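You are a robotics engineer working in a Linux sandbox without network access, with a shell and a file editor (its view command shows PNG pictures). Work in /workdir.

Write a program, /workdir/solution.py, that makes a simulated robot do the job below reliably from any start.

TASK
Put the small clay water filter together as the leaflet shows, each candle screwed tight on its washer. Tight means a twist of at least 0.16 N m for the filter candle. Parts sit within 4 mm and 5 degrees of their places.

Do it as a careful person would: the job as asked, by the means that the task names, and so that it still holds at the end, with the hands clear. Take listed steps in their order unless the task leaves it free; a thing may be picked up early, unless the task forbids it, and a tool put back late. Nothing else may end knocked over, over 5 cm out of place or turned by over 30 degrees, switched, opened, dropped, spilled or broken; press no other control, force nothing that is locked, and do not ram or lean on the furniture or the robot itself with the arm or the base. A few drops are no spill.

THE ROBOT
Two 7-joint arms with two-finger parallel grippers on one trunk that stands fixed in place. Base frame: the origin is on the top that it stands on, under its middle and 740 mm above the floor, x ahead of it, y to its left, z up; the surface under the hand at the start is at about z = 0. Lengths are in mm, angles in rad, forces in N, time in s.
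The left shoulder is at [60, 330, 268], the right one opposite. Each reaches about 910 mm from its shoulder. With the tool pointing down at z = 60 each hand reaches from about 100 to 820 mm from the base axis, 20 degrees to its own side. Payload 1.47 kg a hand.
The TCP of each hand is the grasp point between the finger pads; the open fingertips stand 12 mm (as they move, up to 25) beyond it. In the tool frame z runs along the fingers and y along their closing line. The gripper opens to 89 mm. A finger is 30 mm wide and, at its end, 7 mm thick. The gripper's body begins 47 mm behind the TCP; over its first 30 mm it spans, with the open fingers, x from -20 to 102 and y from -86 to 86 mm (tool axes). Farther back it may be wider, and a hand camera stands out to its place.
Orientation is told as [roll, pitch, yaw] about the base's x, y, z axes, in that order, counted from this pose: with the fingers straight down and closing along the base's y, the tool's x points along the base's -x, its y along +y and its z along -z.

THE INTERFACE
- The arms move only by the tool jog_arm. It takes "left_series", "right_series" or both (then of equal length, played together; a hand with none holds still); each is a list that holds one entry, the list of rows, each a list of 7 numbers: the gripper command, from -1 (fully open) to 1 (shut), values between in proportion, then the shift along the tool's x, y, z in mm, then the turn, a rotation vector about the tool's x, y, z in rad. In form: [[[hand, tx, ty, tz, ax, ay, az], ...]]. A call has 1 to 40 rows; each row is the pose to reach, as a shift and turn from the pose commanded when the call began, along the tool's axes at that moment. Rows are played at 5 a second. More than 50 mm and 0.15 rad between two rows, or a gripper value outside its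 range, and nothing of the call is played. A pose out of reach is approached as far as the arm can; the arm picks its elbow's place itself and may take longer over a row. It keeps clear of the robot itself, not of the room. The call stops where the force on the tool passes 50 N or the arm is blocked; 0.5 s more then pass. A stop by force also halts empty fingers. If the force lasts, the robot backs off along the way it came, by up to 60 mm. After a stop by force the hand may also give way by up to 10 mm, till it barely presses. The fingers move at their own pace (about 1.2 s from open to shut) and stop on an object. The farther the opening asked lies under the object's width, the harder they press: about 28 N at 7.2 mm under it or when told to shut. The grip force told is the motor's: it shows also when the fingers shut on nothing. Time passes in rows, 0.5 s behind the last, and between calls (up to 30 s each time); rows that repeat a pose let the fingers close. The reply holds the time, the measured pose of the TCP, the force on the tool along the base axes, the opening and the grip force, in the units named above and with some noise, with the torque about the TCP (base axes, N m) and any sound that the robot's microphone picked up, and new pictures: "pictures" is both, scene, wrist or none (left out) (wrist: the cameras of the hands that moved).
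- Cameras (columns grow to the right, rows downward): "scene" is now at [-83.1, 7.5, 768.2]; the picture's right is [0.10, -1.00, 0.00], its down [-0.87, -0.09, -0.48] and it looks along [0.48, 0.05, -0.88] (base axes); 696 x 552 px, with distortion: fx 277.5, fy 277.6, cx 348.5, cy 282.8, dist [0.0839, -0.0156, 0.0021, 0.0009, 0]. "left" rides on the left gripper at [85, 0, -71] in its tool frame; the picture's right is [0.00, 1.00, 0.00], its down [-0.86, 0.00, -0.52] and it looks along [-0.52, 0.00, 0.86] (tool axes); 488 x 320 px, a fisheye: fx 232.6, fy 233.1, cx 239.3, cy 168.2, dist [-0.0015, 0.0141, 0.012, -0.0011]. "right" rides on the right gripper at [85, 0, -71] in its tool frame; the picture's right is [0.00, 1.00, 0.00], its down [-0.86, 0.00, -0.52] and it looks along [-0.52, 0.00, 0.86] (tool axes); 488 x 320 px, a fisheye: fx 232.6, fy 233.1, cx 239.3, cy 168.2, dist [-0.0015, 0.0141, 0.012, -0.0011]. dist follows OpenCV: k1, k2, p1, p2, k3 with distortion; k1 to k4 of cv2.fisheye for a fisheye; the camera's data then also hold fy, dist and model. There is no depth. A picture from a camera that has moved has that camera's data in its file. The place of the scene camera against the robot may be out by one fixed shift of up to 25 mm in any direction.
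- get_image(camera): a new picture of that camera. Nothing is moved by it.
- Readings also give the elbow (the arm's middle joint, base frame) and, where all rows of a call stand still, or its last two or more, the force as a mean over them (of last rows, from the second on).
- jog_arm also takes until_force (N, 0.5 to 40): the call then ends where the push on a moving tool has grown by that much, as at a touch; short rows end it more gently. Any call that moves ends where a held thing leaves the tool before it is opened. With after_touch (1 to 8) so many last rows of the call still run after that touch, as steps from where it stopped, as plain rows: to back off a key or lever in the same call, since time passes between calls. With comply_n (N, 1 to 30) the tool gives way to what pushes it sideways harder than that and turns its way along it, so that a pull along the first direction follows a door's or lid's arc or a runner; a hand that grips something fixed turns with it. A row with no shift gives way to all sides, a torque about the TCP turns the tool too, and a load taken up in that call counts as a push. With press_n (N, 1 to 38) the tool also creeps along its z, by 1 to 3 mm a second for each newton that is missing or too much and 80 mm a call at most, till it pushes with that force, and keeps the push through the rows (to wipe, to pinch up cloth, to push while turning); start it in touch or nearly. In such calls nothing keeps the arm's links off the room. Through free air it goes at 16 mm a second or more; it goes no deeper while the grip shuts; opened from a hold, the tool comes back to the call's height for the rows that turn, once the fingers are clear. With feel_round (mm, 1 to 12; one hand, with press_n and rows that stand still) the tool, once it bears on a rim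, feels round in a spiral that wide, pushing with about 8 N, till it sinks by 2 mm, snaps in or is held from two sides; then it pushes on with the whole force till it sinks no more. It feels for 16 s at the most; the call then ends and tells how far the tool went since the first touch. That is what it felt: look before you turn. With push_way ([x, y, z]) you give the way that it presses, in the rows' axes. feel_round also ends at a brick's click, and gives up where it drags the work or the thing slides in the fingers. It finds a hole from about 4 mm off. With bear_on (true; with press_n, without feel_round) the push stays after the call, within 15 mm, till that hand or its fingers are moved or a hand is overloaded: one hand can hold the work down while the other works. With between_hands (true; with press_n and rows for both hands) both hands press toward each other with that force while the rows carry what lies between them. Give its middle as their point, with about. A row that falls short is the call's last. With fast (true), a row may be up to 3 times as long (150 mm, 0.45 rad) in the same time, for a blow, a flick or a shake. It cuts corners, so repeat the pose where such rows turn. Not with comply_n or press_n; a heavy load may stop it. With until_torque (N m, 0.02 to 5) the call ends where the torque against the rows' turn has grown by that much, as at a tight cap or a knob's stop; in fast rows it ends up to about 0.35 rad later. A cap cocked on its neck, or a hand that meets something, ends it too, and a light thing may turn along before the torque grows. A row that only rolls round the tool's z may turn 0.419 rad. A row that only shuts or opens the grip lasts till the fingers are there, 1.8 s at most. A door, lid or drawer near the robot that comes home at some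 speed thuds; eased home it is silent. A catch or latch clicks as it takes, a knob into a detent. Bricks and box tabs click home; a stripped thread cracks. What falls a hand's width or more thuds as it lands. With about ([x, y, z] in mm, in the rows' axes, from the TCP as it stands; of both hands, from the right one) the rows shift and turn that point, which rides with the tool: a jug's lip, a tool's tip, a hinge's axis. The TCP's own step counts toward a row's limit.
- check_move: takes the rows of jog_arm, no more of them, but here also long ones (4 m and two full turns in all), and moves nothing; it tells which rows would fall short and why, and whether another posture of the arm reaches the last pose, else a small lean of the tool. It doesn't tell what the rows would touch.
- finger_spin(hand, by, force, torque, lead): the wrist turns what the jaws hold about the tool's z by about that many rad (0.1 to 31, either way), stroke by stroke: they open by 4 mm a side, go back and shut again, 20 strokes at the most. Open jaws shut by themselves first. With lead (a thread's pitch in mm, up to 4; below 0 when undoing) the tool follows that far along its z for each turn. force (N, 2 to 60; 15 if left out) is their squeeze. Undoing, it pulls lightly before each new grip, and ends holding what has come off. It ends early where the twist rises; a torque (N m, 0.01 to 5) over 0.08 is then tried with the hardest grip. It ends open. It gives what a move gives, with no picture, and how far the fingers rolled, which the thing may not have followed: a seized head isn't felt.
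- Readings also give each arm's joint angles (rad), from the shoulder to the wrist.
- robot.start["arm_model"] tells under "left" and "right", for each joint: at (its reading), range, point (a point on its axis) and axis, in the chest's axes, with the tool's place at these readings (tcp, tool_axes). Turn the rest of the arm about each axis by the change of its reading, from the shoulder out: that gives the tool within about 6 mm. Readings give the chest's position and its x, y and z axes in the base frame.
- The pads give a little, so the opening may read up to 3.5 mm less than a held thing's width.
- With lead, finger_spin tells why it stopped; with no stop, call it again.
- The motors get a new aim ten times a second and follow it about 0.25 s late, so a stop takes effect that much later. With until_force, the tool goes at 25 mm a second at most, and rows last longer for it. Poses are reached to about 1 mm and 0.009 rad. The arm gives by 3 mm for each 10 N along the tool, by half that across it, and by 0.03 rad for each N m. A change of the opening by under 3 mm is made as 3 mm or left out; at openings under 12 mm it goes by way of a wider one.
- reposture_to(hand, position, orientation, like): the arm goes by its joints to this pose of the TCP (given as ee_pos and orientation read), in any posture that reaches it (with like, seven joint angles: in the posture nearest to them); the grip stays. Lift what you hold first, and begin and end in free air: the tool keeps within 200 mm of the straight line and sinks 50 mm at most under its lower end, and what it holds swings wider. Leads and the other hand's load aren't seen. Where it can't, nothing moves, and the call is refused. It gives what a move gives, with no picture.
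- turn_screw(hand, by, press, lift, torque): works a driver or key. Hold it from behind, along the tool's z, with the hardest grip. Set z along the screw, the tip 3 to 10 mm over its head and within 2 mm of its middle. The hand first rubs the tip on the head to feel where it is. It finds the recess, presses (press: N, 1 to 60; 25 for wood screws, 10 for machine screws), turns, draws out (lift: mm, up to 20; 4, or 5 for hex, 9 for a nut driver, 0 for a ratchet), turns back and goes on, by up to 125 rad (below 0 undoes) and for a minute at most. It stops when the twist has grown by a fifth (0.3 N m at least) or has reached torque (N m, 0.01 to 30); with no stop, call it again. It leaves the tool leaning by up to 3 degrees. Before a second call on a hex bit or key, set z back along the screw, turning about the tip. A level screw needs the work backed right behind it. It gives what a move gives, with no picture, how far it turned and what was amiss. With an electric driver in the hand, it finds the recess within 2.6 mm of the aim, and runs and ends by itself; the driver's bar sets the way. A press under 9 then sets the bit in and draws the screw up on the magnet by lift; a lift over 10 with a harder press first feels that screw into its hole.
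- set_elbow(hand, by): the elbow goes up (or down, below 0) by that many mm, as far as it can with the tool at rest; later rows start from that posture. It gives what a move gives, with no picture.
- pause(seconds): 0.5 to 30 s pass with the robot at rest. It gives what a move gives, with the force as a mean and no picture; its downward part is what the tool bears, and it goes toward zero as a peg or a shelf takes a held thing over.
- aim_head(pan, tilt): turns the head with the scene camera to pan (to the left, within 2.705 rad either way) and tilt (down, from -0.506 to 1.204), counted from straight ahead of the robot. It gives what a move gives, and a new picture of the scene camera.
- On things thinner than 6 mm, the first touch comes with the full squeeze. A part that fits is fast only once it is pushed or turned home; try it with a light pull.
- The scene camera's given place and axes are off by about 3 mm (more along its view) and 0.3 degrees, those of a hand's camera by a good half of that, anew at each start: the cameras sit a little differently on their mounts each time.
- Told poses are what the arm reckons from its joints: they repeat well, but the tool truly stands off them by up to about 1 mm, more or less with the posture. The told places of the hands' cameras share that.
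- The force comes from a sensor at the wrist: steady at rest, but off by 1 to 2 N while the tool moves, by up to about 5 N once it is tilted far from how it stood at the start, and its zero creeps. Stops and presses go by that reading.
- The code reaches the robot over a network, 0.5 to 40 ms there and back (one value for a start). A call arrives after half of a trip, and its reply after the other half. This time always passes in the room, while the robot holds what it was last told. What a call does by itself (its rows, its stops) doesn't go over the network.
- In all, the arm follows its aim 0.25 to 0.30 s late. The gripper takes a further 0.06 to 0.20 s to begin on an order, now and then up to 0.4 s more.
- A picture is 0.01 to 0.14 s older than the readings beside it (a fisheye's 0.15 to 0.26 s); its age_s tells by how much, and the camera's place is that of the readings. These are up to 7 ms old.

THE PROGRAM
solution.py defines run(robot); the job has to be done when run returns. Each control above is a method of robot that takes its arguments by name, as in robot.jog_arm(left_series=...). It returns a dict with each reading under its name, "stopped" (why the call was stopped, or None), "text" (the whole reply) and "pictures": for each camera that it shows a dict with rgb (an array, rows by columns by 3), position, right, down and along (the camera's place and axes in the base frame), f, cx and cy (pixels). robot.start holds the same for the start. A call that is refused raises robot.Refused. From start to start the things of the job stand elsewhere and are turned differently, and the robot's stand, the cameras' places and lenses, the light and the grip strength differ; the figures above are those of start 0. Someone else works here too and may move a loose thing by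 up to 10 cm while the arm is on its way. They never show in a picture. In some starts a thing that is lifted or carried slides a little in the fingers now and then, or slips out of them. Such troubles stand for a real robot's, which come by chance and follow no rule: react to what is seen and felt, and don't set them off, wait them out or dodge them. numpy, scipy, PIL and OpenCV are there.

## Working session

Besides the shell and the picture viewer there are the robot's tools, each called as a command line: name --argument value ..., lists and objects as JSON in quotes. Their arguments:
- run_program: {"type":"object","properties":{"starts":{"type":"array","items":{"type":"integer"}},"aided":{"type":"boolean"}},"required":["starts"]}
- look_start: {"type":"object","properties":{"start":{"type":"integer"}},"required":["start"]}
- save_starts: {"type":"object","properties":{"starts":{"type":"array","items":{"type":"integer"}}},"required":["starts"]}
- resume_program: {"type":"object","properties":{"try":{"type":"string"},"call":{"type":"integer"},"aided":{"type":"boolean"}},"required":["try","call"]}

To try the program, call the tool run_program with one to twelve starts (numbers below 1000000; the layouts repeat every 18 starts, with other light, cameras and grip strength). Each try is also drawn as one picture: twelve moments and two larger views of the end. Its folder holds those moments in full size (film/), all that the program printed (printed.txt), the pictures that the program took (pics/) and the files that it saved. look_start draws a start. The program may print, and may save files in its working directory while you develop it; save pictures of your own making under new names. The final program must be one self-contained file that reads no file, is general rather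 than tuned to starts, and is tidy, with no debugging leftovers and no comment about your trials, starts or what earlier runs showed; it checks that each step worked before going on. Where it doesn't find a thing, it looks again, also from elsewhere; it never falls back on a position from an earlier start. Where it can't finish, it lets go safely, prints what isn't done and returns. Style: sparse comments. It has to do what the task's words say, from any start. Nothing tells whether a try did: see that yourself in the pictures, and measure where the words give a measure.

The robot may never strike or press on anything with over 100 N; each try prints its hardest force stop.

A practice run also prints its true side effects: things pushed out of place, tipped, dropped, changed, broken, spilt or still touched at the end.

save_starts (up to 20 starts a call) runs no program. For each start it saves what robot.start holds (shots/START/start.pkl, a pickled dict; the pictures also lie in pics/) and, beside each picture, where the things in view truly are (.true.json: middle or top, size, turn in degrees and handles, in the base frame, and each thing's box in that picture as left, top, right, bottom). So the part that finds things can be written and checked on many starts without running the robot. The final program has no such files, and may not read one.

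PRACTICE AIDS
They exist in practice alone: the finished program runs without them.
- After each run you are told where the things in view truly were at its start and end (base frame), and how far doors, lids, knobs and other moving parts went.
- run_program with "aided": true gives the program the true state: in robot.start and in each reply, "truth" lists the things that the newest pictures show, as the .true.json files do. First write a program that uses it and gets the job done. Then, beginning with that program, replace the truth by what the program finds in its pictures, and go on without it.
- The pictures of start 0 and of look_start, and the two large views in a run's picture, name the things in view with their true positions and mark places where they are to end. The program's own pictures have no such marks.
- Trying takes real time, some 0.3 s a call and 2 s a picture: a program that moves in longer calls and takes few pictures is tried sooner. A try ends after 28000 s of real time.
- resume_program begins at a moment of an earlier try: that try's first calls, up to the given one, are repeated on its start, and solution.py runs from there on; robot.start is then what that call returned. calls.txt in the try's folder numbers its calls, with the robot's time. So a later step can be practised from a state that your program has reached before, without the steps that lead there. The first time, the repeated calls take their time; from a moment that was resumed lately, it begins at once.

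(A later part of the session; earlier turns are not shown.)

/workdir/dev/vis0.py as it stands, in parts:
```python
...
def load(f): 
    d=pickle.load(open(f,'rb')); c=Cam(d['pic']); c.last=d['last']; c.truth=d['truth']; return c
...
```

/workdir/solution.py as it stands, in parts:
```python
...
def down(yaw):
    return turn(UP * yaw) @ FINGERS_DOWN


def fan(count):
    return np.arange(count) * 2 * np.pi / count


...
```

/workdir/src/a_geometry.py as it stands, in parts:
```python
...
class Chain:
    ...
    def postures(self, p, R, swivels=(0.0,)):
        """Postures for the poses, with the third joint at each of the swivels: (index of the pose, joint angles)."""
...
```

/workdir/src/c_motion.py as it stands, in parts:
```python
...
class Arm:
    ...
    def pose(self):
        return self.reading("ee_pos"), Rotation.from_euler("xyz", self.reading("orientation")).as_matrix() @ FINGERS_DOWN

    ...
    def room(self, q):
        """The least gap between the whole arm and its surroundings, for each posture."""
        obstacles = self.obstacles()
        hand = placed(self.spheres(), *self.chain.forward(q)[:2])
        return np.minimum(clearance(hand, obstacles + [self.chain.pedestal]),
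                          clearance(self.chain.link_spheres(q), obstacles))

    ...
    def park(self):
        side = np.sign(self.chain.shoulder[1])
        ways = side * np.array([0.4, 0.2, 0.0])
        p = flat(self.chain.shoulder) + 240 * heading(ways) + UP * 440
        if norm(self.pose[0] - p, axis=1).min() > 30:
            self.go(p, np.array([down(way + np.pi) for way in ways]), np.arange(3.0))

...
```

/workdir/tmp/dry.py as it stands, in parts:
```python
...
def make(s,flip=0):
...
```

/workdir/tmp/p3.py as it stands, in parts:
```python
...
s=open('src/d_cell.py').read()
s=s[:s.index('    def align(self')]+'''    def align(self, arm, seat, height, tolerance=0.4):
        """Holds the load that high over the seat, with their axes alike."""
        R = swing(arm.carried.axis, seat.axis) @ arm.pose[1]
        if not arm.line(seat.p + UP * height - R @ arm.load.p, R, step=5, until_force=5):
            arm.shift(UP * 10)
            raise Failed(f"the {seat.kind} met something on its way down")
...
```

```bash
cd /workdir && cat src/b_vision.py
```

```text
# ---------------------------------------------------------------- vision

def ramp(x, low, high):
    return np.clip((x - low) / (high - low), 0, 1)


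def sample(image, uv):
    points = np.ascontiguousarray(uv, np.float32).reshape(-1, 2)
    points = np.vstack([points, np.zeros((-len(points) % 1024 or 1024, 2), np.float32)]).reshape(-1, 1024, 2)
    values = cv2.remap(image, points, None, cv2.INTER_LINEAR, borderValue=0)
    return values.ravel()[:uv.size // 2].reshape(uv.shape[:-1])


def camera_pose(picture):
    axes = np.array([picture["right"], picture["down"], picture["along"]], float).T
    return np.array(picture["position"], float), Rotation.from_matrix(axes).as_matrix()


class View:
    """A picture with its camera, its colour classes and the parts of it that the hand hides."""

    def __init__(self, picture, arm=None):
        self.arm, self.pose = arm, arm.pose if arm else camera_pose(picture)
        self.focal = np.array([picture["f"], picture.get("fy", picture["f"])])
        self.centre = np.array([picture["cx"], picture["cy"]])
        self.lens, self.fisheye = np.array(picture["dist"], float), picture.get("model") == "fisheye"
        self.rgb = rgb = self.balanced(np.asarray(picture["rgb"], np.float32))
        r, g, b = cv2.split(rgb)
        least, most = rgb.min(2), rgb.max(2)
        bright = np.clip(np.percentile(least, 97), 170, 250)
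        red, grey = ramp((r - g) / (r + 15), 0.25, 0.42), ramp(least / (most + 1), 0.65, 0.8)
        self.member = {
            "clay": red, "red": red, "blue": ramp((b - g) / (b + 25), 0.2, 0.3),
            "board": ramp((g - r) / (g + 15), 0.1, 0.18) * ramp((b - g) / (b + 25), 0.3, 0.22),
            "white": ramp(cv2.blur(least, (3, 3)) / bright, 0.6, 0.8) * grey,
            "black": ramp(most / bright, 0.4, 0.27) * (1 - red)}
        self.shaded = {**self.member, "white": 0.6 * self.member["white"] + 0.4 * grey * ramp(least / bright, 0.1, 0.25)}
        r, g, b = cv2.split(22 * np.sqrt(rgb + 4))
        self.contrast = {"clay": r - g, "red": r - 2 * g + b, "blue": b - 1.2 * g + 0.2 * r,
                         "white": 1.4 * least - 0.4 * most, "black": -most}
        self.open = np.zeros(r.shape, np.float32)
        self.open[2:-2, 2:-2] = 1
        if arm:
            self.hide_hand()

    @staticmethod
    def balanced(rgb):
        grey = rgb[(rgb.min(2) > 0.72 * rgb.max(2)) & (rgb.min(2) > 60) & (rgb.max(2) < 240)]
        if len(grey) < 2000:
            return rgb
        return rgb / np.median(grey / grey.mean(1, keepdims=True), 0)

    def hide_hand(self):
        rows, columns = np.indices(self.open.shape)
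        self.open[np.hypot(columns - self.centre[0], rows - self.centre[1]) > 245] = 0
        eye = self.camera()[0]
        for centre, radius in zip(*placed(hand_spheres(self.arm.width), *self.pose)):
            if radius < 12:
                ring = centre + (radius + 1.5) * heading(fan(10)) @ swing(UP, unit(centre - eye)).T
                cv2.fillConvexPoly(self.open, self.project(ring).round().astype(np.int32), 0)
        self.open[-15:] = 0

    def camera(self, mount=None):
        """Place and axes, corrected by the error of the mount (a shift and a turn in the tool frame)."""
        if not self.arm:
            return self.pose
        mount, (p, R) = self.arm.mount if mount is None else mount, self.pose
        return p + R @ (self.arm.eye + mount[:3]), R @ turn(mount[3:]) @ self.arm.eye_axes

    def project(self, points, mount=None):
        eye, axes = self.camera(mount)
        local = (points - eye) @ axes
        k = self.lens
        if self.fisheye:
            off = np.hypot(local[..., 0], local[..., 1]) + 1e-9
            angle = np.arctan2(off, local[..., 2])
            bent = angle * np.polyval([*k[::-1], 1], np.minimum(angle, 1.3) ** 2)
            return local[..., :2] * (bent / off)[..., None] * self.focal + self.centre
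        x, y = np.moveaxis(np.clip(local[..., :2] / np.maximum(local[..., 2:], 1), -1.6, 1.6), -1, 0)
        r2 = x * x + y * y
        gain = 1 + r2 * (k[0] + r2 * (k[1] + r2 * k[4]))
        return np.stack([x * gain + 2 * k[2] * x * y + k[3] * (r2 + 2 * x * x),
                         y * gain + k[2] * (r2 + 2 * y * y) + 2 * k[3] * x * y], -1) * self.focal + self.centre


def evidence(views, colour, points):
    """How much of the colour the views show at the points, and how many views see them."""
    total = count = 0
    for view in views:
        uv = view.project(points)
        seen = sample(view.open, uv)
        if colour not in ("clay", "red"):
            seen = seen * (1 - 0.8 * sample(view.member["clay"], uv))
        total, count = total + seen * sample(view.member[colour], uv), count + seen
    return total / (count + 0.05), count


def in_sight(eye, points, occluders):
    ways, far = unit(eye - points), norm(eye - points, axis=-1)
    run, free = np.full(far.shape, 2.0), np.ones(far.shape, bool)
    for _ in range(18 if occluders else 0):
        gap = np.min([o.gap(points + ways * np.minimum(run, far)[..., None]) for o in occluders], 0)
        free &= gap > 0
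        run += np.maximum(gap, 2.5)
    return free


def outline(thing, eye):
    """Points where the thing's sections end as seen from the eye: (colour, points, outward ways), in its own frame."""
    eye = (eye - thing.p) @ thing.R
    out, parts = heading(fan(int(20 + 1.2 * thing.radius))), []
    for colour, rows in thing.sections:
        corners = np.vstack([rows[:, [2, 0]], rows[::-1][:, [1, 0]]])
        sides = np.roll(corners, -1, 0) - corners
        normals = unit(sides[:, ::-1] * [1, -1])
        points, ways = [], []
        for (r, h), side, normal, before in zip(corners, sides, normals, np.roll(normals, 1, 0)):
            if r == 0:
                continue
            ring = out * r + UP * h
            a, b = (out * n[0] + UP * n[1] for n in (before, normal))
            face_a, face_b = (np.sum(n * (eye - ring), 1) for n in (a, b))
            edge = face_a * face_b < 0
            if before[0] * normal[1] > before[1] * normal[0]:
                points.append(ring[edge])
                ways.append(unit(a * np.abs(face_b)[:, None] + b * np.abs(face_a)[:, None])[edge])
            grazing = (r * normal[0] + (h - eye[2]) * normal[1]) / (np.hypot(*eye[:2]) * normal[0] + 1e-9)
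            if normal[0] > 0.1 and abs(grazing) < 1:
                k = np.arange(2, norm(side), 4)[:, None] / norm(side)
                for radial in heading(bearing(eye) + np.array([-1, 1]) * np.arccos(grazing)):
                    points.append(radial * (r + k * side[0]) + UP * (h + k * side[1]))
                    ways.append(np.tile(radial * normal[0] + UP * normal[1], (len(k), 1)))
        parts.append((colour, np.vstack(points), np.vstack(ways)))
    return parts


def edges(thing, view, reach, occluders):
    """The thing's outline points that should show in the view, with the colour edge nearest to each."""
    eye, found = view.camera()[0], []
    reach = max(reach, np.ceil(330 / norm(eye - thing.middle)))
    steps = np.arange(-reach, reach + 0.1, 0.5)
    for colour, local, ways in outline(thing, eye):
        points, ways = local @ thing.R.T + thing.p, ways @ thing.R.T
        uv = view.project(points)
        normals = unit(view.project(points + 0.3 * ways) - uv)

        def along(image, shift):
            return sample(image, uv[:, None] + normals[:, None] * (steps + shift)[:, None])

        inside, outside = along(view.shaded[colour], -2), along(view.shaded[colour], 2.5)
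        drop = along(view.contrast[colour], -1) - along(view.contrast[colour], 1)
        fit = drop * ramp(inside - outside, 0.0, 0.4) * (1 - 0.4 * (steps / reach) ** 2)
        rows, best = np.arange(len(uv)), np.clip(fit.argmax(1), 1, len(steps) - 2)
        window = np.abs(steps - steps[best, None]) <= 1.01
        weight = np.maximum(drop - 0.5 * drop[rows, best, None], 0) * window + 1e-6 * window
        offset = (weight * steps).sum(1) / weight.sum(1)
        keep = (along(view.open, 0)[:, len(steps) // 2] > 0.99) & (along(view.open, 0)[rows, best] > 0.99)
        beside = points + ways * 1.5
        keep &= (outside.min(1) < 0.7) & in_sight(eye, beside, [thing] + occluders)
        keep &= in_sight(2 * beside - eye, beside, [thing.part(colour)])
        found.append(np.column_stack([local, uv + normals * offset[:, None], normals, ramp(fit[rows, best], 12, 40)])[keep])
    return np.vstack(found)


def descend(residuals, x, weights, scale):
    """Gauss-Newton; the first residuals have the weights and are outliers well beyond the scale."""
    for _ in range(5):
        r = residuals(x)
        w = np.ones(len(r))
        w[:len(weights)] = weights / (1 + (r[:len(weights)] / scale) ** 2)
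        J = np.stack([residuals(x + e) - r for e in np.eye(len(x)) * 1e-3], 1) * 1e3
        J = np.vstack([J * w[:, None], 0.03 * np.eye(len(x))])
        x = x - np.linalg.lstsq(J, np.r_[r * w, np.zeros(len(x))], rcond=None)[0]
    return x


def fit(thing, views, prior, occluders=(), reaches=(9, 5, 3, 2), marks=(), calibrate=False):
    """Moves the thing onto its edges in the views and returns the share of its outline that then lies on one.

    prior(thing) gives residuals for what is known of its pose; marks are (view, point of the thing, pixel).
    With calibrate, the mount error of the views' camera is fitted too."""
    occluders = [o for o in occluders if o is not thing and o.gap(thing.middle) < 260]
    arm, scale = views[0].arm, np.array([1, 1, 1, 100, 100, 100])
    for reach in reaches:
        matches = [edges(thing, view, reach, occluders) for view in views]
        strength = np.concatenate([m[:, 7] for m in matches])
        if strength.sum() < 8:
            return 0.0
        weights = np.concatenate([m[:, 7] * np.sqrt(40 / (20 + len(m))) for m in matches])
        middle, axes = thing.middle, thing.R

        def residuals(x):
            thing.R = axes @ turn(x[3:6] / 100)
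            thing.p = middle + x[:3] - thing.axis * thing.height / 2
            mount = x[7:] / scale if calibrate else None
            rows = [np.sum((v.project(m[:, :3] @ thing.R.T + thing.p, mount) - m[:, 3:5]) * m[:, 5:7], 1) + x[6]
                    for v, m in zip(views, matches)]
            rows += [3 * (v.project(thing.p + thing.R @ point, mount) - uv) for v, point, uv in marks]
            rows += [prior(thing), [x[5] * (0.01 if marks else 1000), x[6] / 0.15]]
            return np.concatenate(rows + ([x[7:] / [2, 2, 2, 0.3, 0.3, 0.3]] if calibrate else []))

        x = descend(residuals, np.r_[np.zeros(7), arm.mount * scale if calibrate else []], weights, 0.3 + 0.35 * reach)
        misses = residuals(x)[:len(weights)]
        if calibrate:
            arm.mount = x[7:] / scale
    slack = [np.full(len(m), max(0.65 * reaches[-1], 220 / norm(v.camera()[0] - thing.middle))) for v, m in zip(views, matches)]
    hits = (np.abs(misses) < np.concatenate(slack)) & (strength > 0.3)
    by_view = np.split(hits, np.cumsum([len(m) for m in matches])[:-1])
    return float(min([hits.sum() / (len(hits) + 6)] + [part.mean() + 0.25 for part in by_view if len(part) > 20]))


def near(expected, across, height, tilt):
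    """A prior: the thing has about the expected place, height and slope (mm, mm, degrees)."""
    middle, axis = expected.middle, expected.axis.copy()
    slope = np.radians([tilt, tilt, 500] if abs(axis[2]) > 0.7 else [500, 500, tilt])
    return lambda thing: np.r_[(thing.middle - middle) / [across, across, height], (thing.axis - axis) / slope]


def visible(view, points, occluders):
    return (sample(view.open, view.project(points)) > 0.99) & in_sight(view.camera()[0], points, occluders)


def stud_spots(plate, view, studs, occluders):
    """A map of small dark spots in the plane of the studs' tops, 4 cells to the mm; None where no stud shows."""
    if not visible(view, plate.studs[studs] + UP, occluders).any():
        return None
    line = np.arange(-240, 241) / 4
    cells = np.stack([*np.meshgrid(line, line), np.full((len(line), len(line)), STUD_TOP)], -1)
    uv = view.project(cells @ plate.R.T + plate.p)
    dark = np.where(sample(view.open, uv) > 0.99, sample(view.contrast["black"], uv), -255).astype(np.float32)
    core = cv2.GaussianBlur(dark, None, 4)
    halo = np.zeros((41, 41), np.uint8)
    cv2.circle(halo, (20, 20), 19, 1)
    return core - cv2.dilate(core, halo)


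def fit_plate(plate, views, prior, occluders=(), studs=(0, 1, 2), calibrate=False):
    """Fits the plate, and its turn by the dark bores of the given studs; returns the quality and the studs seen."""
    studs, occluders = list(studs), [o for o in occluders if o is not plate]
    quality = fit(plate, views, prior, occluders, calibrate=calibrate)
    maps = [(view, stud_spots(plate, view, studs, occluders)) for view in views if studs and quality > 0.4]
    maps = [(view, spots) for view, spots in maps if spots is not None]
    if not maps:
        return quality, []
    turns = np.radians(np.arange(-60, 60))
    cells = 240 + 4 * STUD_CIRCLE * heading(turns[:, None] + fan(3)[studs])[..., :2]
    found = sum(np.maximum(sample(cv2.dilate(spots, np.ones((9, 9))), cells), 0).sum(1) for _, spots in maps).argmax()
    marks, seen = [], set()
    for (view, spots), (stud, cell) in itertools.product(maps, zip(studs, cells[found].round().astype(int))):
        patch = spots[cell[1] - 16:cell[1] + 17, cell[0] - 16:cell[0] + 17]
        if patch.max() > 15:
            moments = cv2.moments(np.maximum(patch - 0.5 * patch.max(), 0))
            spot = (cell - 256 + np.array([moments["m10"], moments["m01"]]) / moments["m00"]) / 4
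            marks.append((view, STUDS[stud], view.project(plate.p + plate.R @ [*spot, STUD_TOP])))
            seen.add(stud)
    if marks:
        plate.R = plate.R @ turn(UP * turns[found])
        quality = fit(plate, views, prior, occluders, (3, 2), marks, calibrate)
    return quality, sorted(seen)


# Circles that should (or, with a negative weight, should not) show a colour: (colour, height, radius, weight).
PATTERNS = {
    "lower pot": [("clay", 142, 74, 0.7), ("clay", 80, 82, 0.3), ("clay", 142, 105, -0.6)],
    "upper pot": [("clay", 115, 77, 0.7), ("clay", 60, 82, 0.3), ("clay", 115, 105, -0.6)],
    "lid": [("clay", 12, 74, 0.5), ("clay", 20, 35, 0.5), ("clay", 12, 98, -0.6)],
    "plate": [("white", 28, 77, 0.5), ("white", 12, 25, 0.5), ("white", 28, 97, -0.6)],
    "ring": [("black", 4, 74, 1.0), ("black", 4, 58, -0.4), ("black", 4, 90, -0.4)],
    "washer": [("red", 3, 12.7, 1.0), ("red", 3, 26, -0.8), ("red", 3, 1, -0.3)],
    "candle": [("blue", 7, 14, 0.4), ("white", 30, 14, 0.2), ("white", 55, 14, 0.2), ("white", 78, 14, 0.2),
               ("white", 55, 36, -0.2)],
}


def grid(centre, radius, step):
    line = np.arange(-radius, radius + 1, step)
    cells = np.stack([*np.meshgrid(line, line), np.zeros((len(line), len(line)))], -1).reshape(-1, 3)
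    return cells[norm(cells, axis=1) <= radius] + flat(centre)


def peaks(points, scores, apart, count):
    scores, best = np.array(scores), []
    while len(best) < count and len(scores) and scores.max() > 0.35:
        best.append(scores.argmax())
        scores[norm(points - points[best[-1]], axis=1) < apart] = 0
    return best


def guesses(kind, views, area, levels):
    """Likely poses of such a thing resting at one of the levels, best first; area(step) gives the places to try."""
    model, pattern = Thing(kind, np.zeros(3)), PATTERNS[kind]
    around = heading(fan(16 if model.radius > 30 else 8))
    cells = area({"ring": 3, "washer": 3, "candle": 5}.get(kind, 7))
    stances = [(0.0, [np.eye(3)], pattern[0][0], np.array([pattern[0][2], 0, pattern[0][1]]))]
    if kind == "candle":
        stances = [(0.0, [np.eye(3)], "white", UP * 78), (model.height, [FINGERS_DOWN], "blue", UP * 7),
                   (model.radius, [swing(UP, way) for way in heading(fan(24))], "blue", UP * 7)]
    things, scores = [], []
    for level, (rise, turns, telltale, anchor) in itertools.product(levels, stances):
        spots = cells + UP * (level + rise + (turns[0] @ anchor)[2])
        spots = spots[evidence(views, telltale, spots)[0] > 0.45]
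        for R in turns if len(spots) else []:
            p = spots - R @ anchor
            score = sum(weight * evidence(views, colour, p[:, None] + (around * r + UP * h) @ R.T)[0].mean(1)
                        for colour, h, r, weight in pattern)
            for i in peaks(p, score, 0.8 * model.radius, 12):
                things.append(Thing(kind, p[i], R))
                scores.append(score[i])
    return [(scores[i], things[i]) for i in peaks(np.array([t.middle for t in things]), scores, 0.5 * model.radius, 80)]


def overlap(thing, other, depth=9.0):
    if isinstance(other, Thing):
        alike = other.kind == thing.kind or min(thing.radius, other.radius) > 30
        if alike and norm(thing.middle - other.middle) < min(60, 1.2 * thing.radius) or thing.gap(other.skin()).min() < -depth:
            return True
    return other.gap(np.vstack([thing.skin(), thing.middle])).min() < -depth


def likeness(thing, views, occluders):
    """The share of the thing's surface in sight that has its colour, for the colour that fares worst."""
    shares = []
    for colour in {colour for colour, _ in thing.sections}:
        right = count = 0
        for view in views:
            eye, (points, normals) = view.camera()[0], thing.part(colour).faces()
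            seen = (np.sum(unit(eye - points) * normals, 1) > 0.3) & visible(view, points + normals, occluders + [thing])
            right, count = right + sample(view.shaded[colour], view.project(points))[seen].sum(), count + seen.sum()
        shares.append((right + 1.5) / (count + 2))
    return min(shares)


def detect(kind, count, views, area, levels, known):
    """Up to so many things of the kind that fit the views well and are none of the known ones."""
    found, doubtful, tries = [], [], 0
    for score, thing in guesses(kind, views, area, levels):
        if len(found) == count or tries == 4 * count + 3:
            break
        others = [o for o in known + found if o.gap(thing.middle) < 260]
        if any(overlap(thing, o, 15) for o in others):
            continue
        close = sorted(views, key=lambda v: norm(v.camera()[0] - thing.middle))
        close = [v for v in close if visible(v, thing.skin(), others).mean() > 0.35][:3]
        if not close:
            continue
        tries += 1
        quality = fit(thing, close, near(thing, 30, 3, 4 if kind == "candle" else 2), others, (12, 7, 4, 3))
        quality *= ramp(likeness(thing, close, others), 0.2, 0.6) * ramp(score, -0.2, 0.65)
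        if quality > 0.45 and not any(overlap(thing, o) for o in others):
            found += [thing] * bool(quality > 0.72)
            doubtful.append((quality, thing))
    for _, thing in sorted(doubtful, key=lambda pair: -pair[0]):
        if len(found) < count and not any(overlap(thing, o) for o in found):
            found.append(thing)
    return found


def find_tap(pot, views):
    """The way that the lower pot's tap points, from its blue handle."""
    ways = heading(fan(180))
    spots = pot.p + np.array([ways * r + UP * TAP_HEIGHT for r in (120, 130, 140, 148)])
    shown = evidence(views, "blue", spots)[0].mean(0)
    best = np.convolve(np.tile(shown, 3), np.ones(3), "same")[180:360].argmax()
    close = degrees_between(ways, ways[best]) < 9
    return unit(shown[close] @ ways[close] + 1e-3 * ways[best])


def find_board(views):
    line = np.arange(-900, 1100, 4.0)
    cells = np.stack([*np.meshgrid(line, line), np.full((len(line), len(line)), BOARD_TOP)], -1)
    blue = (evidence(views, "board", cells)[0] > 0.55).astype(np.uint8)
    blue = cv2.morphologyEx(blue, cv2.MORPH_OPEN, np.ones((3, 3), np.uint8))
    count, labels, stats, _ = cv2.connectedComponentsWithStats(cv2.dilate(blue, np.ones((9, 9), np.uint8)))
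    if count < 2:
        return None
    points = cells[(labels == 1 + stats[1:, cv2.CC_STAT_AREA].argmax()) & (blue > 0)][:, :2]
    centre, size, angle = cv2.minAreaRect(points.astype(np.float32))
    if max(size) < 500:
        return None
    return Board([*centre, 0], np.radians(angle + (0 if size[0] > size[1] else 90)))


def find_leaflet(views, board):
    """The leaflet beside the board, from its bright face and the step in brightness round it."""
    slope = np.array([Leaflet.FRONT, 0, -Leaflet.HEIGHT])

    def on_face(poses, spots):
        across, lower = np.transpose(spots)
        yaw = poses[:, 2:]
        return (flat(poses)[:, None] + heading(yaw + np.pi / 2) * across[:, None] * Leaflet.HALF_WIDTH
                + heading(yaw) * lower[:, None] * slope[0] + UP * (Leaflet.HEIGHT + lower[:, None] * slope[2]))

    def border(inset):
        k, side = np.linspace(0.1, 0.9, 6), 1 - inset / Leaflet.HALF_WIDTH
        ends = inset / norm(slope), 1 - inset / norm(slope)
        return [(2 * x - 1, end) for x in k for end in ends] + [(s * side, x) for x in k for s in (-1, 1)]

    def step(poses, width):
        total = 0
        for view in views:
            inner, outer = (view.project(on_face(poses, border(d))) for d in (width, -width))
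            seen = sample(view.open, inner) * sample(view.open, outer)
            white = view.member["white"]
            total = total + (seen * (sample(white, inner) - sample(white, outer))).sum(1)
        return total

    poses = np.array([[*board.point(u, side * v)[:2], bearing(-side * board.axes[1]) + yaw] for side in (-1, 1)
                      for u in range(-600, 601, 20) for v in range(260, 520, 15) for yaw in (-0.3, -0.15, 0, 0.15, 0.3)])
    face, count = evidence(views, "white", on_face(poses, list(itertools.product((-0.85, 0, 0.85), (0.4, 0.95)))))
    poses = poses[(face.mean(1) > 0.5) & (count.mean(1) > 1)]
    if not len(poses):
        return None
    for width in (16, 10, 6, 4):
        best = poses[step(poses, width).argmax()]
        poses = best + np.array(list(itertools.product(range(-3, 4), repeat=3))) * [1, 1, 1 / 200] * width / 3
    return Leaflet(best, best[2]) if step(best[None], 6)[0] > 8 else None
```

run_program --starts '[3]'

```text
start 3: the program crashed; ended at 4 s after 2 calls; force stops 0; side effects: none; picture: runs/023_start3/film.png
truly, at the start (base frame, mm): candle plate middle [117.0, -145.0, 27.0], turned 45.0 degrees; rubber washer middle [197.0, -327.0, 21.0], turned 45.0 degrees; rubber washer middle [236.0, -287.0, 21.0], turned 45.0 degrees; rubber washer middle [276.0, -247.0, 21.0], turned 45.0 degrees; sealing ring middle [325.0, -134.0, 23.0], turned 45.0 degrees; upper clay pot middle [598.0, 336.0, 71.0], turned 45.0 degrees; clay lid middle [587.0, 127.0, 35.0], turned 45.0 degrees; filter candle middle [748.0, 309.0, 34.0], turned -122.0 degrees; filter candle middle [707.0, 207.0, 34.0], turned 69.0 degrees; filter candle middle [480.0, 203.0, 34.0], turned -36.0 degrees; lower clay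 pot middle [393.0, 59.0, 85.0], turned 45.0 degrees; filter board middle [407.0, 46.0, 10.0], turned 45.0 degrees; filter leaflet middle [414.0, 448.0, 133.0], turned 44.0 degrees
truly, at the end (base frame, mm): candle plate middle [117.0, -145.0, 27.0], turned 45.0 degrees; rubber washer middle [197.0, -327.0, 21.0], turned 45.0 degrees; rubber washer middle [236.0, -287.0, 21.0], turned 45.0 degrees; rubber washer middle [276.0, -247.0, 21.0], turned 45.0 degrees; sealing ring middle [325.0, -134.0, 23.0], turned 45.0 degrees; upper clay pot middle [598.0, 336.0, 71.0], turned 45.0 degrees; clay lid middle [587.0, 127.0, 35.0], turned 45.0 degrees; filter candle middle [748.0, 309.0, 34.0], turned -122.0 degrees; filter candle middle [707.0, 207.0, 34.0], turned 69.0 degrees; filter candle middle [480.0, 203.0, 34.0], turned -36.0 degrees; filter leaflet middle [414.0, 448.0, 133.0], turned 44.0 degrees
Traceback (most recent call last):
  File "solution.py", line 1471, in run
    A.go(P[None],down(2.0)[None],np.zeros(1))
    ~~~~^^^^^^^^^^^^^^^^^^^^^^^^^^^^^^^^^^^^^
  File "solution.py", line 992, in go
    raise Blocked(f"the {self.hand} arm has no free posture there")
<run_path>.Blocked: the right arm has no free posture there
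```

```bash
cd /workdir && sed -i 's/A.go(P\[None\],down(2.0)\[None\],np.zeros(1))/A.go(np.tile(P,(12,1)),down(fan(12)[:,None]),np.zeros(12),5); print(A.q)/' solution.py && python - <<'E'
import numpy as np
import solution as s
print(s.down(s.fan(12)[:,None]).shape)
E
```

```text
(12, 3, 3)
```

run_program --starts '[3]' --aided true

```text
start 3: the program crashed; ended at 4 s after 2 calls; force stops 0; side effects: none; picture: runs/024_start3/film.png
truly, at the start (base frame, mm): candle plate middle [117.0, -145.0, 27.0], turned 45.0 degrees; rubber washer middle [197.0, -327.0, 21.0], turned 45.0 degrees; rubber washer middle [236.0, -287.0, 21.0], turned 45.0 degrees; rubber washer middle [276.0, -247.0, 21.0], turned 45.0 degrees; sealing ring middle [325.0, -134.0, 23.0], turned 45.0 degrees; upper clay pot middle [598.0, 336.0, 71.0], turned 45.0 degrees; clay lid middle [587.0, 127.0, 35.0], turned 45.0 degrees; filter candle middle [748.0, 309.0, 34.0], turned -122.0 degrees; filter candle middle [707.0, 207.0, 34.0], turned 69.0 degrees; filter candle middle [480.0, 203.0, 34.0], turned -36.0 degrees; lower clay pot middle [393.0, 59.0, 85.0], turned 45.0 degrees; filter board middle [407.0, 46.0, 10.0], turned 45.0 degrees; filter leaflet middle [414.0, 448.0, 133.0], turned 44.0 degrees
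truly, at the end (base frame, mm): candle plate middle [117.0, -145.0, 27.0], turned 45.0 degrees; rubber washer middle [197.0, -327.0, 21.0], turned 45.0 degrees; rubber washer middle [236.0, -287.0, 21.0], turned 45.0 degrees; rubber washer middle [276.0, -247.0, 21.0], turned 45.0 degrees; sealing ring middle [325.0, -134.0, 23.0], turned 45.0 degrees; upper clay pot middle [598.0, 336.0, 71.0], turned 45.0 degrees; clay lid middle [587.0, 127.0, 35.0], turned 45.0 degrees; filter candle middle [748.0, 309.0, 34.0], turned -122.0 degrees; filter candle middle [707.0, 207.0, 34.0], turned 69.0 degrees; filter candle middle [480.0, 203.0, 34.0], turned -36.0 degrees; filter leaflet middle [414.0, 448.0, 133.0], turned 44.0 degrees
Traceback (most recent call last):
  File "solution.py", line 1471, in run
    A.go(np.tile(P,(12,1)),down(fan(12)[:,None]),np.zeros(12),5); print(A.q)
    ~~~~^^^^^^^^^^^^^^^^^^^^^^^^^^^^^^^^^^^^^^^^^^^^^^^^^^^^^^^^
  File "solution.py", line 992, in go
    raise Blocked(f"the {self.hand} arm has no free posture there")
<run_path>.Blocked: the right arm has no free posture there
```

```bash
cd /workdir && cat runs/024_start3/e.txt
```

```text
cat: runs/024_start3/e.txt: No such file or directory
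```

```bash
cd /workdir && cat tmp/dry.py | head -80; cat tmp/lib.py
```

```text
import sys; sys.path.insert(0,'/workdir/tmp')
from lib import *
import json,copy
def truth(s):
    T=[]
    for f in sorted(glob.glob(f'/workdir/shots/{s}/pics/*.true.json')):
        d=json.load(open(f)); T+=d if isinstance(d,list) else d['things']
    return T
class Stub:
    class Refused(Exception): pass
    def __init__(s,start): s.start=start; s.state={k:v for k,v in start.items()}; s.n=0; s.pics=0
    def setq(s,h,q):
        ch=s.job.arms[HANDS.index(h)].chain; p,R=(x[0] for x in ch.forward(q)[:2])
        s.state={**s.state,h+'_joint angles':list(q),h+'_ee_pos':p,h+'_orientation':Rotation.from_matrix(R@FINGERS_DOWN).as_euler('xyz'),'stopped':None}
    def reposture_to(s,hand,position,like,orientation): s.n+=1; s.setq(hand,np.array(like)); return s.state
    def pause(s,seconds): s.n+=1; return s.state
    def jog_arm(s,**k):
        s.n+=1; h='left' if 'left_series' in k else 'right'; a=s.job.arms[HANDS.index(h)]; p0,R0=a.aim; q=a.q
        for r in k[h+'_series'][0]:
            q,ok=a.chain.solve(p0+R0@r[1:4],R0@turn(r[4:]),q); q=q[0]
            if not(ok[0] and a.chain.allowed(q,0.0)): print('   JOG SHORT',h,q); break
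        w=(1-r[0])/2*FULL_OPEN; g=getattr(a,'gr',None)
        if g and w<g: w=g
        elif w>a.width+1: a.gr=None
        s.setq(h,q); s.state[h+'_gripper_width']=w; return s.state
class FV:
    def __init__(s,a): s.c=a.pose[0]+a.pose[1]@a.eye
    def camera(s): return s.c,None
def look(a): a.robot.n+=2; a.robot.pics+=1; return FV(a)
Arm.look=look
def meas(s,t,v,loosely=False): s.studs_seen=[0,1,2]; return True
Cell.measure=meas; Cell.check_load=lambda s,a,needed=True:a.look()
_g=Cell.grasp
def g(s,a,t,p,R): a.line(p,R); a.gr=GRIPS[t.kind].width; _g(s,a,t,p,R)
Cell.grasp=g
def lower(s,a,seat,enough,**k): a.shift(UP*(seat.p[2]-a.carried.p[2])); return True
Cell.lower=lower
def screw(s,a):
    a.twist(a.roll_room(1),a.carried.p,2,.145); s.regrip(a); a.gr=44; a.set_opening(0); r=a.roll_room(1); a.twist(r,a.carried.p,2,.145)
    if r<5: print('   roll',r)
Job.screw=screw
Job.find_ring=lambda s,a,r:s.shift(r,Thing('ring',s.the('plate').at(PLATE_FLOOR)))
_ap=Arm.approach
def ap(a,p,R,c,*x,**k):
    i,q=_ap(a,p,R,c,*x,**k)
    if VERB: print('    ap',a.hand[0],p[i].round(),'lean %.0f'%degrees_between(R[i][:,2],-UP),'cost %.1f'%c[i],q.round(1),'room %.0f'%a.room(q)[0])
    return i,q
Arm.approach=ap
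def make(s,flip=0):
    start=pickle.load(open(f'/workdir/shots/{s}/start.pkl','rb')); T=truth(s)
    r=Stub(start); job=Job(r); r.job=job; job.things=things_of(T)
    B=s in (2,8,10,13,14,16,17)
    job.board=Board((505,170,0),np.pi/2) if B else Board((407,46,0),np.pi/4)
    job.tap=heading(0.0) if B else heading(-np.pi/4)
    if job.lacks(['lower pot']): job.things.append(Thing('lower pot',(371,81,12)))
    for k in job.lacks(COUNTS):
        if k!='candle': job.things=[t for t in job.things if t.kind!=k]+[t for t in things_of(truth(2 if B else 3)) if t.kind==k]
    l=[t for t in T+truth(2 if B else 3) if 'leaflet' in t['name']][0]; y=np.radians(l['yaw']-90); job.leaflet=Leaflet(np.array(l['centre'])-54*heading(y),y)
    for t in job.things:
        if t.kind=='candle' and flip and t.tilt>30: m=t.middle; t.R=swing(UP,-t.axis); t.p=m-t.axis*t.height/2
    for h,a in zip(HANDS,job.arms): r.setq(h,a.q); job.reply=r.state; a.aim=a.pose
    return job
VERB=len(sys.argv)>2
if __name__=='__main__':
  for s in eval(sys.argv[1]):
    for flip in (0,1):
        job=make(s,flip); t0=time.time()
        for a in job.arms: a.park()
        steps=[job.secure_candles,job.place_plate]+[functools.partial(f,i) for f in (job.place_washer,job.mount_candle) for i in range(3)]+[job.centre_plate,job.place_ring,job.place_upper_pot,job.place_lid,job.withdraw]
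        for k,st in enumerate(steps):
            if VERB: print('  step',k+1)
            try: st()
            except Failed as e: print('  FAILED step',k+1,type(e).__name__,e); break
        print(s,flip,'calls',job.robot.n,'pics',job.robot.pics,'t %.0f'%(time.time()-t0),flush=True)
import sys,glob,pickle,time
exec(''.join(open(f).read() for f in sorted(glob.glob('/workdir/src/*.py'))))
np.set_printoptions(precision=2,suppress=True,linewidth=220)
class FArm:
    def __init__(s): s.mount=np.zeros(6)
def loadv(f,arms):
    d=pickle.load(open(f,'rb')); p=d['pic']; L=d['last']
    if p['model']!='fisheye': v=View(p)
    else:
        h=min(HANDS,key=lambda h:abs(norm(np.array(L[h+'_ee_pos'])-p['position'])-110.7))
        a=arms.setdefault(h,FArm()); a.pose=(np.array(L[h+'_ee_pos']),Rotation.from_euler('xyz',L[h+'_orientation']).as_matrix()@FINGERS_DOWN); a.width=L[h+'_gripper_width']; a.hand=h
        if not hasattr(a,'eye'): e,ax=camera_pose(p); a.eye=np.array([85,0,-70.7]); a.eye_axes=a.pose[1].T@ax
        v=View(p,a)
    v.truth=d.get('truth'); v.name=f; v.last=L
    return v
KIND={'candle plate':'plate','rubber washer':'washer','sealing ring':'ring','upper clay pot':'upper pot','clay lid':'lid','filter candle':'candle','lower clay pot':'lower pot'}
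def things_of(T):
    out=[]
    for t in T:
        k=KIND.get(t['name'])
        if not k: continue
        c=np.array(t['centre']); y=np.radians(t['yaw'])
        if k=='lower pot': c=c-31*heading(y-np.pi/2)
        tl=np.radians(t['tilt']); ax=UP*np.cos(tl)+heading(y-np.pi/2)*np.sin(tl)
        th=Thing(k,c,swing(UP,ax)); th.p=c-ax*th.height/2
        if not any(o.kind==k and norm(o.p-th.p)<10 for o in out): out.append(th)
    return out
def draw(v,things,occ=(),sc=3,box=None,reach=3,gamma=1):
    im=cv2.resize((255*(np.clip(v.rgb,0,255)/255)**gamma).astype(np.uint8)[...,::-1],None,fx=sc,fy=sc,interpolation=cv2.INTER_CUBIC)
    im[cv2.resize(v.open,None,fx=sc,fy=sc)<.5]//=2
    for t in things:
        m=edges(t,v,reach,[o for o in occ if o is not t]); uv=v.project(m[:,:3]@t.R.T+t.p)
        for a,b,w in zip(uv,m[:,3:5],m[:,7]):
            cv2.circle(im,tuple(((a+.5)*sc-.5).round().astype(int).tolist()),1,(0,255,0) if w>.3 else (255,0,255),-1)
            if w>.3: im[int(np.clip((b[1]+.5)*sc,0,im.shape[0]-1)),int(np.clip((b[0]+.5)*sc,0,im.shape[1]-1))]=(0,255,255)
    if box:
        u=(v.project(things[0].middle)*sc).astype(int); x=int(np.clip(u[0]-box//2,0,im.shape[1]-box)); y=int(np.clip(u[1]-box//2,0,im.shape[0]-box)); im=im[y:y+box,x:x+box]
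    return im
def sheet(ims,cols,f='/workdir/tmp/v.png'):
    h=max(i.shape[0] for i in ims); w=max(i.shape[1] for i in ims)
    W=np.zeros((h*((len(ims)+cols-1)//cols),w*cols,3),np.uint8)
    for k,i in enumerate(ims): W[k//cols*h:k//cols*h+i.shape[0],k%cols*w:k%cols*w+i.shape[1]]=i
    cv2.imwrite(f,W)
class Rec: pass
def loadn(D,n):
    d=pickle.load(open(f'/workdir/runs/{D}/v{n:03d}.pkl','rb'))
    a=None
    if d['hand']: a=FArm(); a.pose=d['pose']; a.width=d['width']; a.mount=d['mount']; a.hand=d['hand']; a.eye,a.eye_axes=d.get('eye') or (np.array([85,0,-70.7]),d['pose'][1].T@camera_pose(d['pic'])[1])
    v=View(d['pic'],a); v.things=[Thing(*t) for t in d['things']]; v.load=d['load'] and Thing(*d['load']); v.carried=v.load and v.load.carried_to(d['pose']); v.truth=d['truth']
    v.leaflet=d['leaflet'] and Leaflet(*d['leaflet']); return v
```

```bash
cd /workdir && cat > tmp/t1.py <<'E'
import sys; sys.argv=['x']; sys.path.insert(0,'/workdir/tmp')
from dry import *
job=make(3); L,A=job.arms; L.park(); job.things=[]; job.leaflet=None; job.tap=None
P=np.array([451.,214,300])
i,q=A.chain.postures(np.tile(P,(12,1)),down(fan(12)[:,None]),(0.,))
print(q, A.room(q))
print(L.pose[0])
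E
python tmp/t1.py
```

```text
[] []
[280.95 423.36 440.  ]
```

```bash
cd /workdir && sed -i 's/P=np.array(\[451.,214,300\])/P=np.array([371.,81,260])/' solution.py
```

```text
(no output)
```

run_program --starts '[3]' --aided true

```text
start 3: the program ran to its end; ended at 76 s after 67 calls; force stops 0; side effects: none; picture: runs/025_start3/film.png
truly, at the start (base frame, mm): candle plate middle [117.0, -145.0, 27.0], turned 45.0 degrees; rubber washer middle [197.0, -327.0, 21.0], turned 45.0 degrees; rubber washer middle [236.0, -287.0, 21.0], turned 45.0 degrees; rubber washer middle [276.0, -247.0, 21.0], turned 45.0 degrees; sealing ring middle [325.0, -134.0, 23.0], turned 45.0 degrees; upper clay pot middle [598.0, 336.0, 71.0], turned 45.0 degrees; clay lid middle [587.0, 127.0, 35.0], turned 45.0 degrees; filter candle middle [748.0, 309.0, 34.0], turned -122.0 degrees; filter candle middle [707.0, 207.0, 34.0], turned 69.0 degrees; filter candle middle [480.0, 203.0, 34.0], turned -36.0 degrees; lower clay pot middle [393.0, 59.0, 85.0], turned 45.0 degrees; filter board middle [407.0, 46.0, 10.0], turned 45.0 degrees; filter leaflet middle [414.0, 448.0, 133.0], turned 44.0 degrees
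truly, at the end (base frame, mm): candle plate middle [117.0, -145.0, 27.0], turned 45.0 degrees; rubber washer middle [197.0, -327.0, 21.0], turned 45.0 degrees; rubber washer middle [236.0, -287.0, 21.0], turned 45.0 degrees; rubber washer middle [276.0, -247.0, 21.0], turned 45.0 degrees; sealing ring middle [325.0, -134.0, 23.0], turned 45.0 degrees; upper clay pot middle [598.0, 336.0, 71.0], turned 45.0 degrees; clay lid middle [587.0, 127.0, 35.0], turned 45.0 degrees; filter candle middle [748.0, 309.0, 34.0], turned -122.0 degrees; filter candle middle [707.0, 207.0, 34.0], turned 69.0 degrees; filter candle middle [480.0, 203.0, 34.0], turned -36.0 degrees; lower clay pot middle [393.0, 59.0, 85.0], turned 45.0 degrees; filter board middle [407.0, 46.0, 10.0], turned 45.0 degrees; filter leaflet middle [414.0, 448.0, 133.0], turned 44.0 degrees
[ 0.9  0.1  0.   1.8 -0.   1.2  2.5]
```

```bash
cd /workdir && cat runs/025_start3/e.txt
```

```text
still (0.0 0.0 -0.1) (0.0 0.0 -0.1) (0.0 0.0 -0.1)
t+.3 (0.0 -0.3 -0.1) (0.0 -0.6 -0.1) (0.2 0.6 0.0) (0.1 0.2 0.0) (0.1 -0.1 0.0) (0.1 -0.4 0.0) (0.1 -0.7 0.0)
t-.3 (0.1 -0.4 0.0) (0.1 -0.1 0.0) (0.1 0.2 0.0) (0.1 0.5 0.0) (0.1 0.8 0.0) (0.1 -0.4 -0.2) (0.1 -0.1 -0.3)
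r+.3 (-0.2 -0.1 -0.3) (-0.5 -0.1 -0.3) (-0.3 0.1 -0.2) (-0.7 0.1 -0.3) (-1.0 0.1 -0.3) (0.3 -0.2 -0.2)
r-.3 (0.5 -0.3 -0.2) (-0.5 -0.0 -0.1) (-0.2 -0.0 -0.1) (0.1 -0.0 -0.1) (0.4 -0.0 -0.1) (0.7 -0.0 -0.1)
t+-2 (0.3 0.2 -0.1) (-0.2 0.2 -0.2) (0.1 -0.2 -0.2) (0.1 0.3 -0.3) (0.3 -0.0 -0.3) (-0.1 0.4 -0.3)
t+-2 settle4 (0.3 -0.4 -0.4) (-0.1 0.4 -0.6) (0.1 -0.4 -0.5) (-0.1 0.3 0.4) (0.3 -0.2 0.6) (-0.1 0.3 0.5)
down3 (0.2 0.5 0.1) (0.3 0.3 -0.3) (-0.5 -0.3 -0.2) (-0.2 -0.4 -0.4) (0.1 -0.2 0.1)
down3 uf (0.0 -0.4 -0.3) (0.3 -0.2 0.6) (-0.1 -0.2 -0.5) (0.1 -0.1 -0.6) (0.1 -0.2 0.3)
up3 (0.1 -0.4 -0.3) (0.1 -0.2 0.0) (0.1 -0.2 0.1) (-0.1 -0.1 0.1)
down3 t+.3 (-0.2 -0.6 -0.2) (-0.4 0.1 -0.2) (-0.2 -0.1 -0.5) (-0.1 -0.0 -0.1) (0.5 0.2 0.0) (-0.5 -0.1 -0.3) (-0.5 0.1 -0.2) (0.3 -0.5 -0.3)
```

```bash
cd /workdir && cat lg.sh; cat tmp/zoom.py; grep '####' runs/021_start3/log.txt runs/021_start2/log.txt; grep -n 'check_load' runs/021_start3/log.txt | head -12; python - <<'E'
import json,glob
d=json.load(open(sorted(glob.glob('/workdir/shots/3/pics/*.true.json'))[-1]))
for t in (d if isinstance(d,list) else d['things']): 
    if 'washer' in t['name'] or 'candle' in t['name']: print(t)
E
```

```text
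#!/bin/bash
# lg.sh RUN FROM TO [all]: log lines between call numbers; without "all" plain moves are left out
awk -v a=${2:-0} -v b=${3:-9999} -v all=$4 '$1 ~ /^[0-9]+$/ && $1+0>=a && $1+0<=b && (all!="" || $2!="." || /STOP/)' /workdir/runs/$1*/log.txt | grep -v "find_missing\|> observe\|> align\|> hover\|> let_go" | sed -E "s/STOP stopped in row ([0-9]+).*(force on the tool changed|torque).*/STOP \1/; s/\{'until_//; s/ +/ /g; s/\[ /[/g; s/ \]/]/g" | cut -c1-${W:-150}
import sys; sys.path.insert(0,'/workdir/tmp')
from lib import *
# zoom.py RUN scale box cols n[r]...  : crop round the load (or kind given as n:kind)
D=sys.argv[1]; sc=float(sys.argv[2]); box=int(sys.argv[3]); ims=[]
for a in sys.argv[5:]:
    a,_,kind=a.partition(':'); v=loadn(D,int(a.rstrip('r')))
    t=[x for x in v.things if x.kind==kind.replace('_',' ')] if kind else [v.carried]
    t=min(t,key=lambda x:degrees_between(x.middle-v.camera()[0],v.camera()[1][:,2]))
    im=draw(v,[t] if not a.endswith('r') else [],v.things,sc)
    u=(v.project(t.middle)*sc).astype(int); x=int(np.clip(u[0]-box//2,0,im.shape[1]-box)); y=int(np.clip(u[1]-box//2,0,im.shape[0]-box)); ims.append(im[y:y+box,x:x+box])
sheet(ims,int(sys.argv[4]))
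runs/021_start3/log.txt:   0 #### step 0 call 0 cpu 1
runs/021_start3/log.txt:  60 #### step 1 call 60 cpu 16
runs/021_start3/log.txt:  80 #### step 2 call 80 cpu 19
runs/021_start3/log.txt: 111 #### step 3 call 111 cpu 24
runs/021_start3/log.txt: 334  #### end cpu 43
runs/021_start2/log.txt:   0 #### step 0 call 0 cpu 0
runs/021_start2/log.txt:  54 #### step 1 call 54 cpu 19
runs/021_start2/log.txt: 114 #### step 2 call 114 cpu 33
runs/021_start2/log.txt: 143 #### step 3 call 143 cpu 37
runs/021_start2/log.txt: 221 #### step 4 call 221 cpu 42
runs/021_start2/log.txt: 456  #### end cpu 62
65:  76   = check_load q0.66/0.67 v19 mid [-15.5   0.1  12.6] axis [-57.3  -0.2  -0.1] err[-0.6  1.   0. ] tt90 ty180.0
98: 101  = check_load q0.91/0.91 v23 mid [  0.3 -80.7  23.7] axis [  0.1  -0.6 -57.3] err[0.  1.  1.4] tt1 ty79.0
131: 130  = check_load q0.70/0.72 v29 mid [ 1.7  0.1 21.5] axis [-11.1  -0.  -56.2] err[-0.9 -2.4 -0.9] tt2 ty75.0
143: 140  = check_load q0.72/0.72 v30 mid [ 0.5  0.2 21.4] axis [ -6.7  -0.  -56.9] err[-0.7 -3.2 -0.2] tt2 ty75.0
152: 148  = check_load q0.72/0.72 v31 mid [ 0.3  0.2 21.8] axis [ -6.3  -0.  -57. ] err[-1.4 -3.3 -1. ] tt4 ty74.0
163: 158  = check_load q0.72/0.72 v32 mid [-0.   0.1 22.1] axis [ -6.2  -0.  -57. ] err[-1.6 -4.2 -1. ] tt5 ty75.0
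170: 164  = check_load q0.75/0.75 v33 mid [-0.3  0.1 22.4] axis [ -5.6  -0.  -57. ] err[-1.7 -4.8 -2. ] tt5 ty74.0
181: 174  = check_load q0.74/0.74 v34 mid [-0.5  0.2 22.7] axis [ -5.4  -0.  -57. ] err[-1.6 -4.7 -2.4] tt5 ty74.0
188: 180  = check_load q0.74/0.74 v35 mid [-1.   0.2 23.2] axis [ -4.6  -0.  -57.1] err[-2.  -5.6 -3.1] tt6 ty74.0
199: 190  = check_load q0.71/0.71 v36 mid [-1.4  0.2 23.7] axis [ -4.   -0.  -57.2] err[-1.3 -5.7 -2.9] tt6 ty74.0
210: 200  = check_load q0.73/0.73 v37 mid [-1.8  0.2 24.2] axis [ -4.3  -0.  -57.1] err[-2.2 -6.6 -3.6] tt7 ty74.0
217: 206  = check_load q0.71/0.71 v38 mid [-2.2  0.2 24.6] axis [ -4.2  -0.  -57.1] err[-2.  -6.8 -3.6] tt6 ty74.0
{'name': 'candle plate', 'centre': [117.0, -145.0, 27.0], 'size': [168.0, 168.0, 30.0], 'yaw': 45.0, 'tilt': 0, 'foot_top_z': [12.0, 42.0], 'box': [383, 326, 464, 407]}
{'name': 'rubber washer', 'centre': [197.0, -327.0, 21.0], 'size': [36.0, 34.0, 4.0], 'yaw': 45.0, 'tilt': 0, 'foot_top_z': [19.0, 23.0], 'box': [490, 326, 508, 342]}
{'name': 'rubber washer', 'centre': [236.0, -287.0, 21.0], 'size': [36.0, 34.0, 4.0], 'yaw': 45.0, 'tilt': 0, 'foot_top_z': [19.0, 23.0], 'box': [470, 309, 487, 325]}
{'name': 'rubber washer', 'centre': [276.0, -247.0, 21.0], 'size': [36.0, 34.0, 4.0], 'yaw': 45.0, 'tilt': 0, 'foot_top_z': [19.0, 23.0], 'box': [451, 294, 467, 309]}
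{'name': 'filter candle', 'centre': [748.0, 309.0, 34.0], 'size': [45.0, 44.0, 91.0], 'yaw': -122.0, 'tilt': 90, 'foot_top_z': [12.0, 56.0], 'box': [255, 143, 272, 163]}
{'name': 'filter candle', 'centre': [707.0, 207.0, 34.0], 'size': [45.0, 44.0, 91.0], 'yaw': 69.0, 'tilt': 90, 'foot_top_z': [12.0, 56.0], 'box': [277, 163, 298, 183]}
{'name': 'filter candle', 'centre': [480.0, 203.0, 34.0], 'size': [45.0, 44.0, 91.0], 'yaw': -36.0, 'tilt': 90, 'foot_top_z': [12.0, 56.0], 'box': [266, 211, 291, 238]}
```

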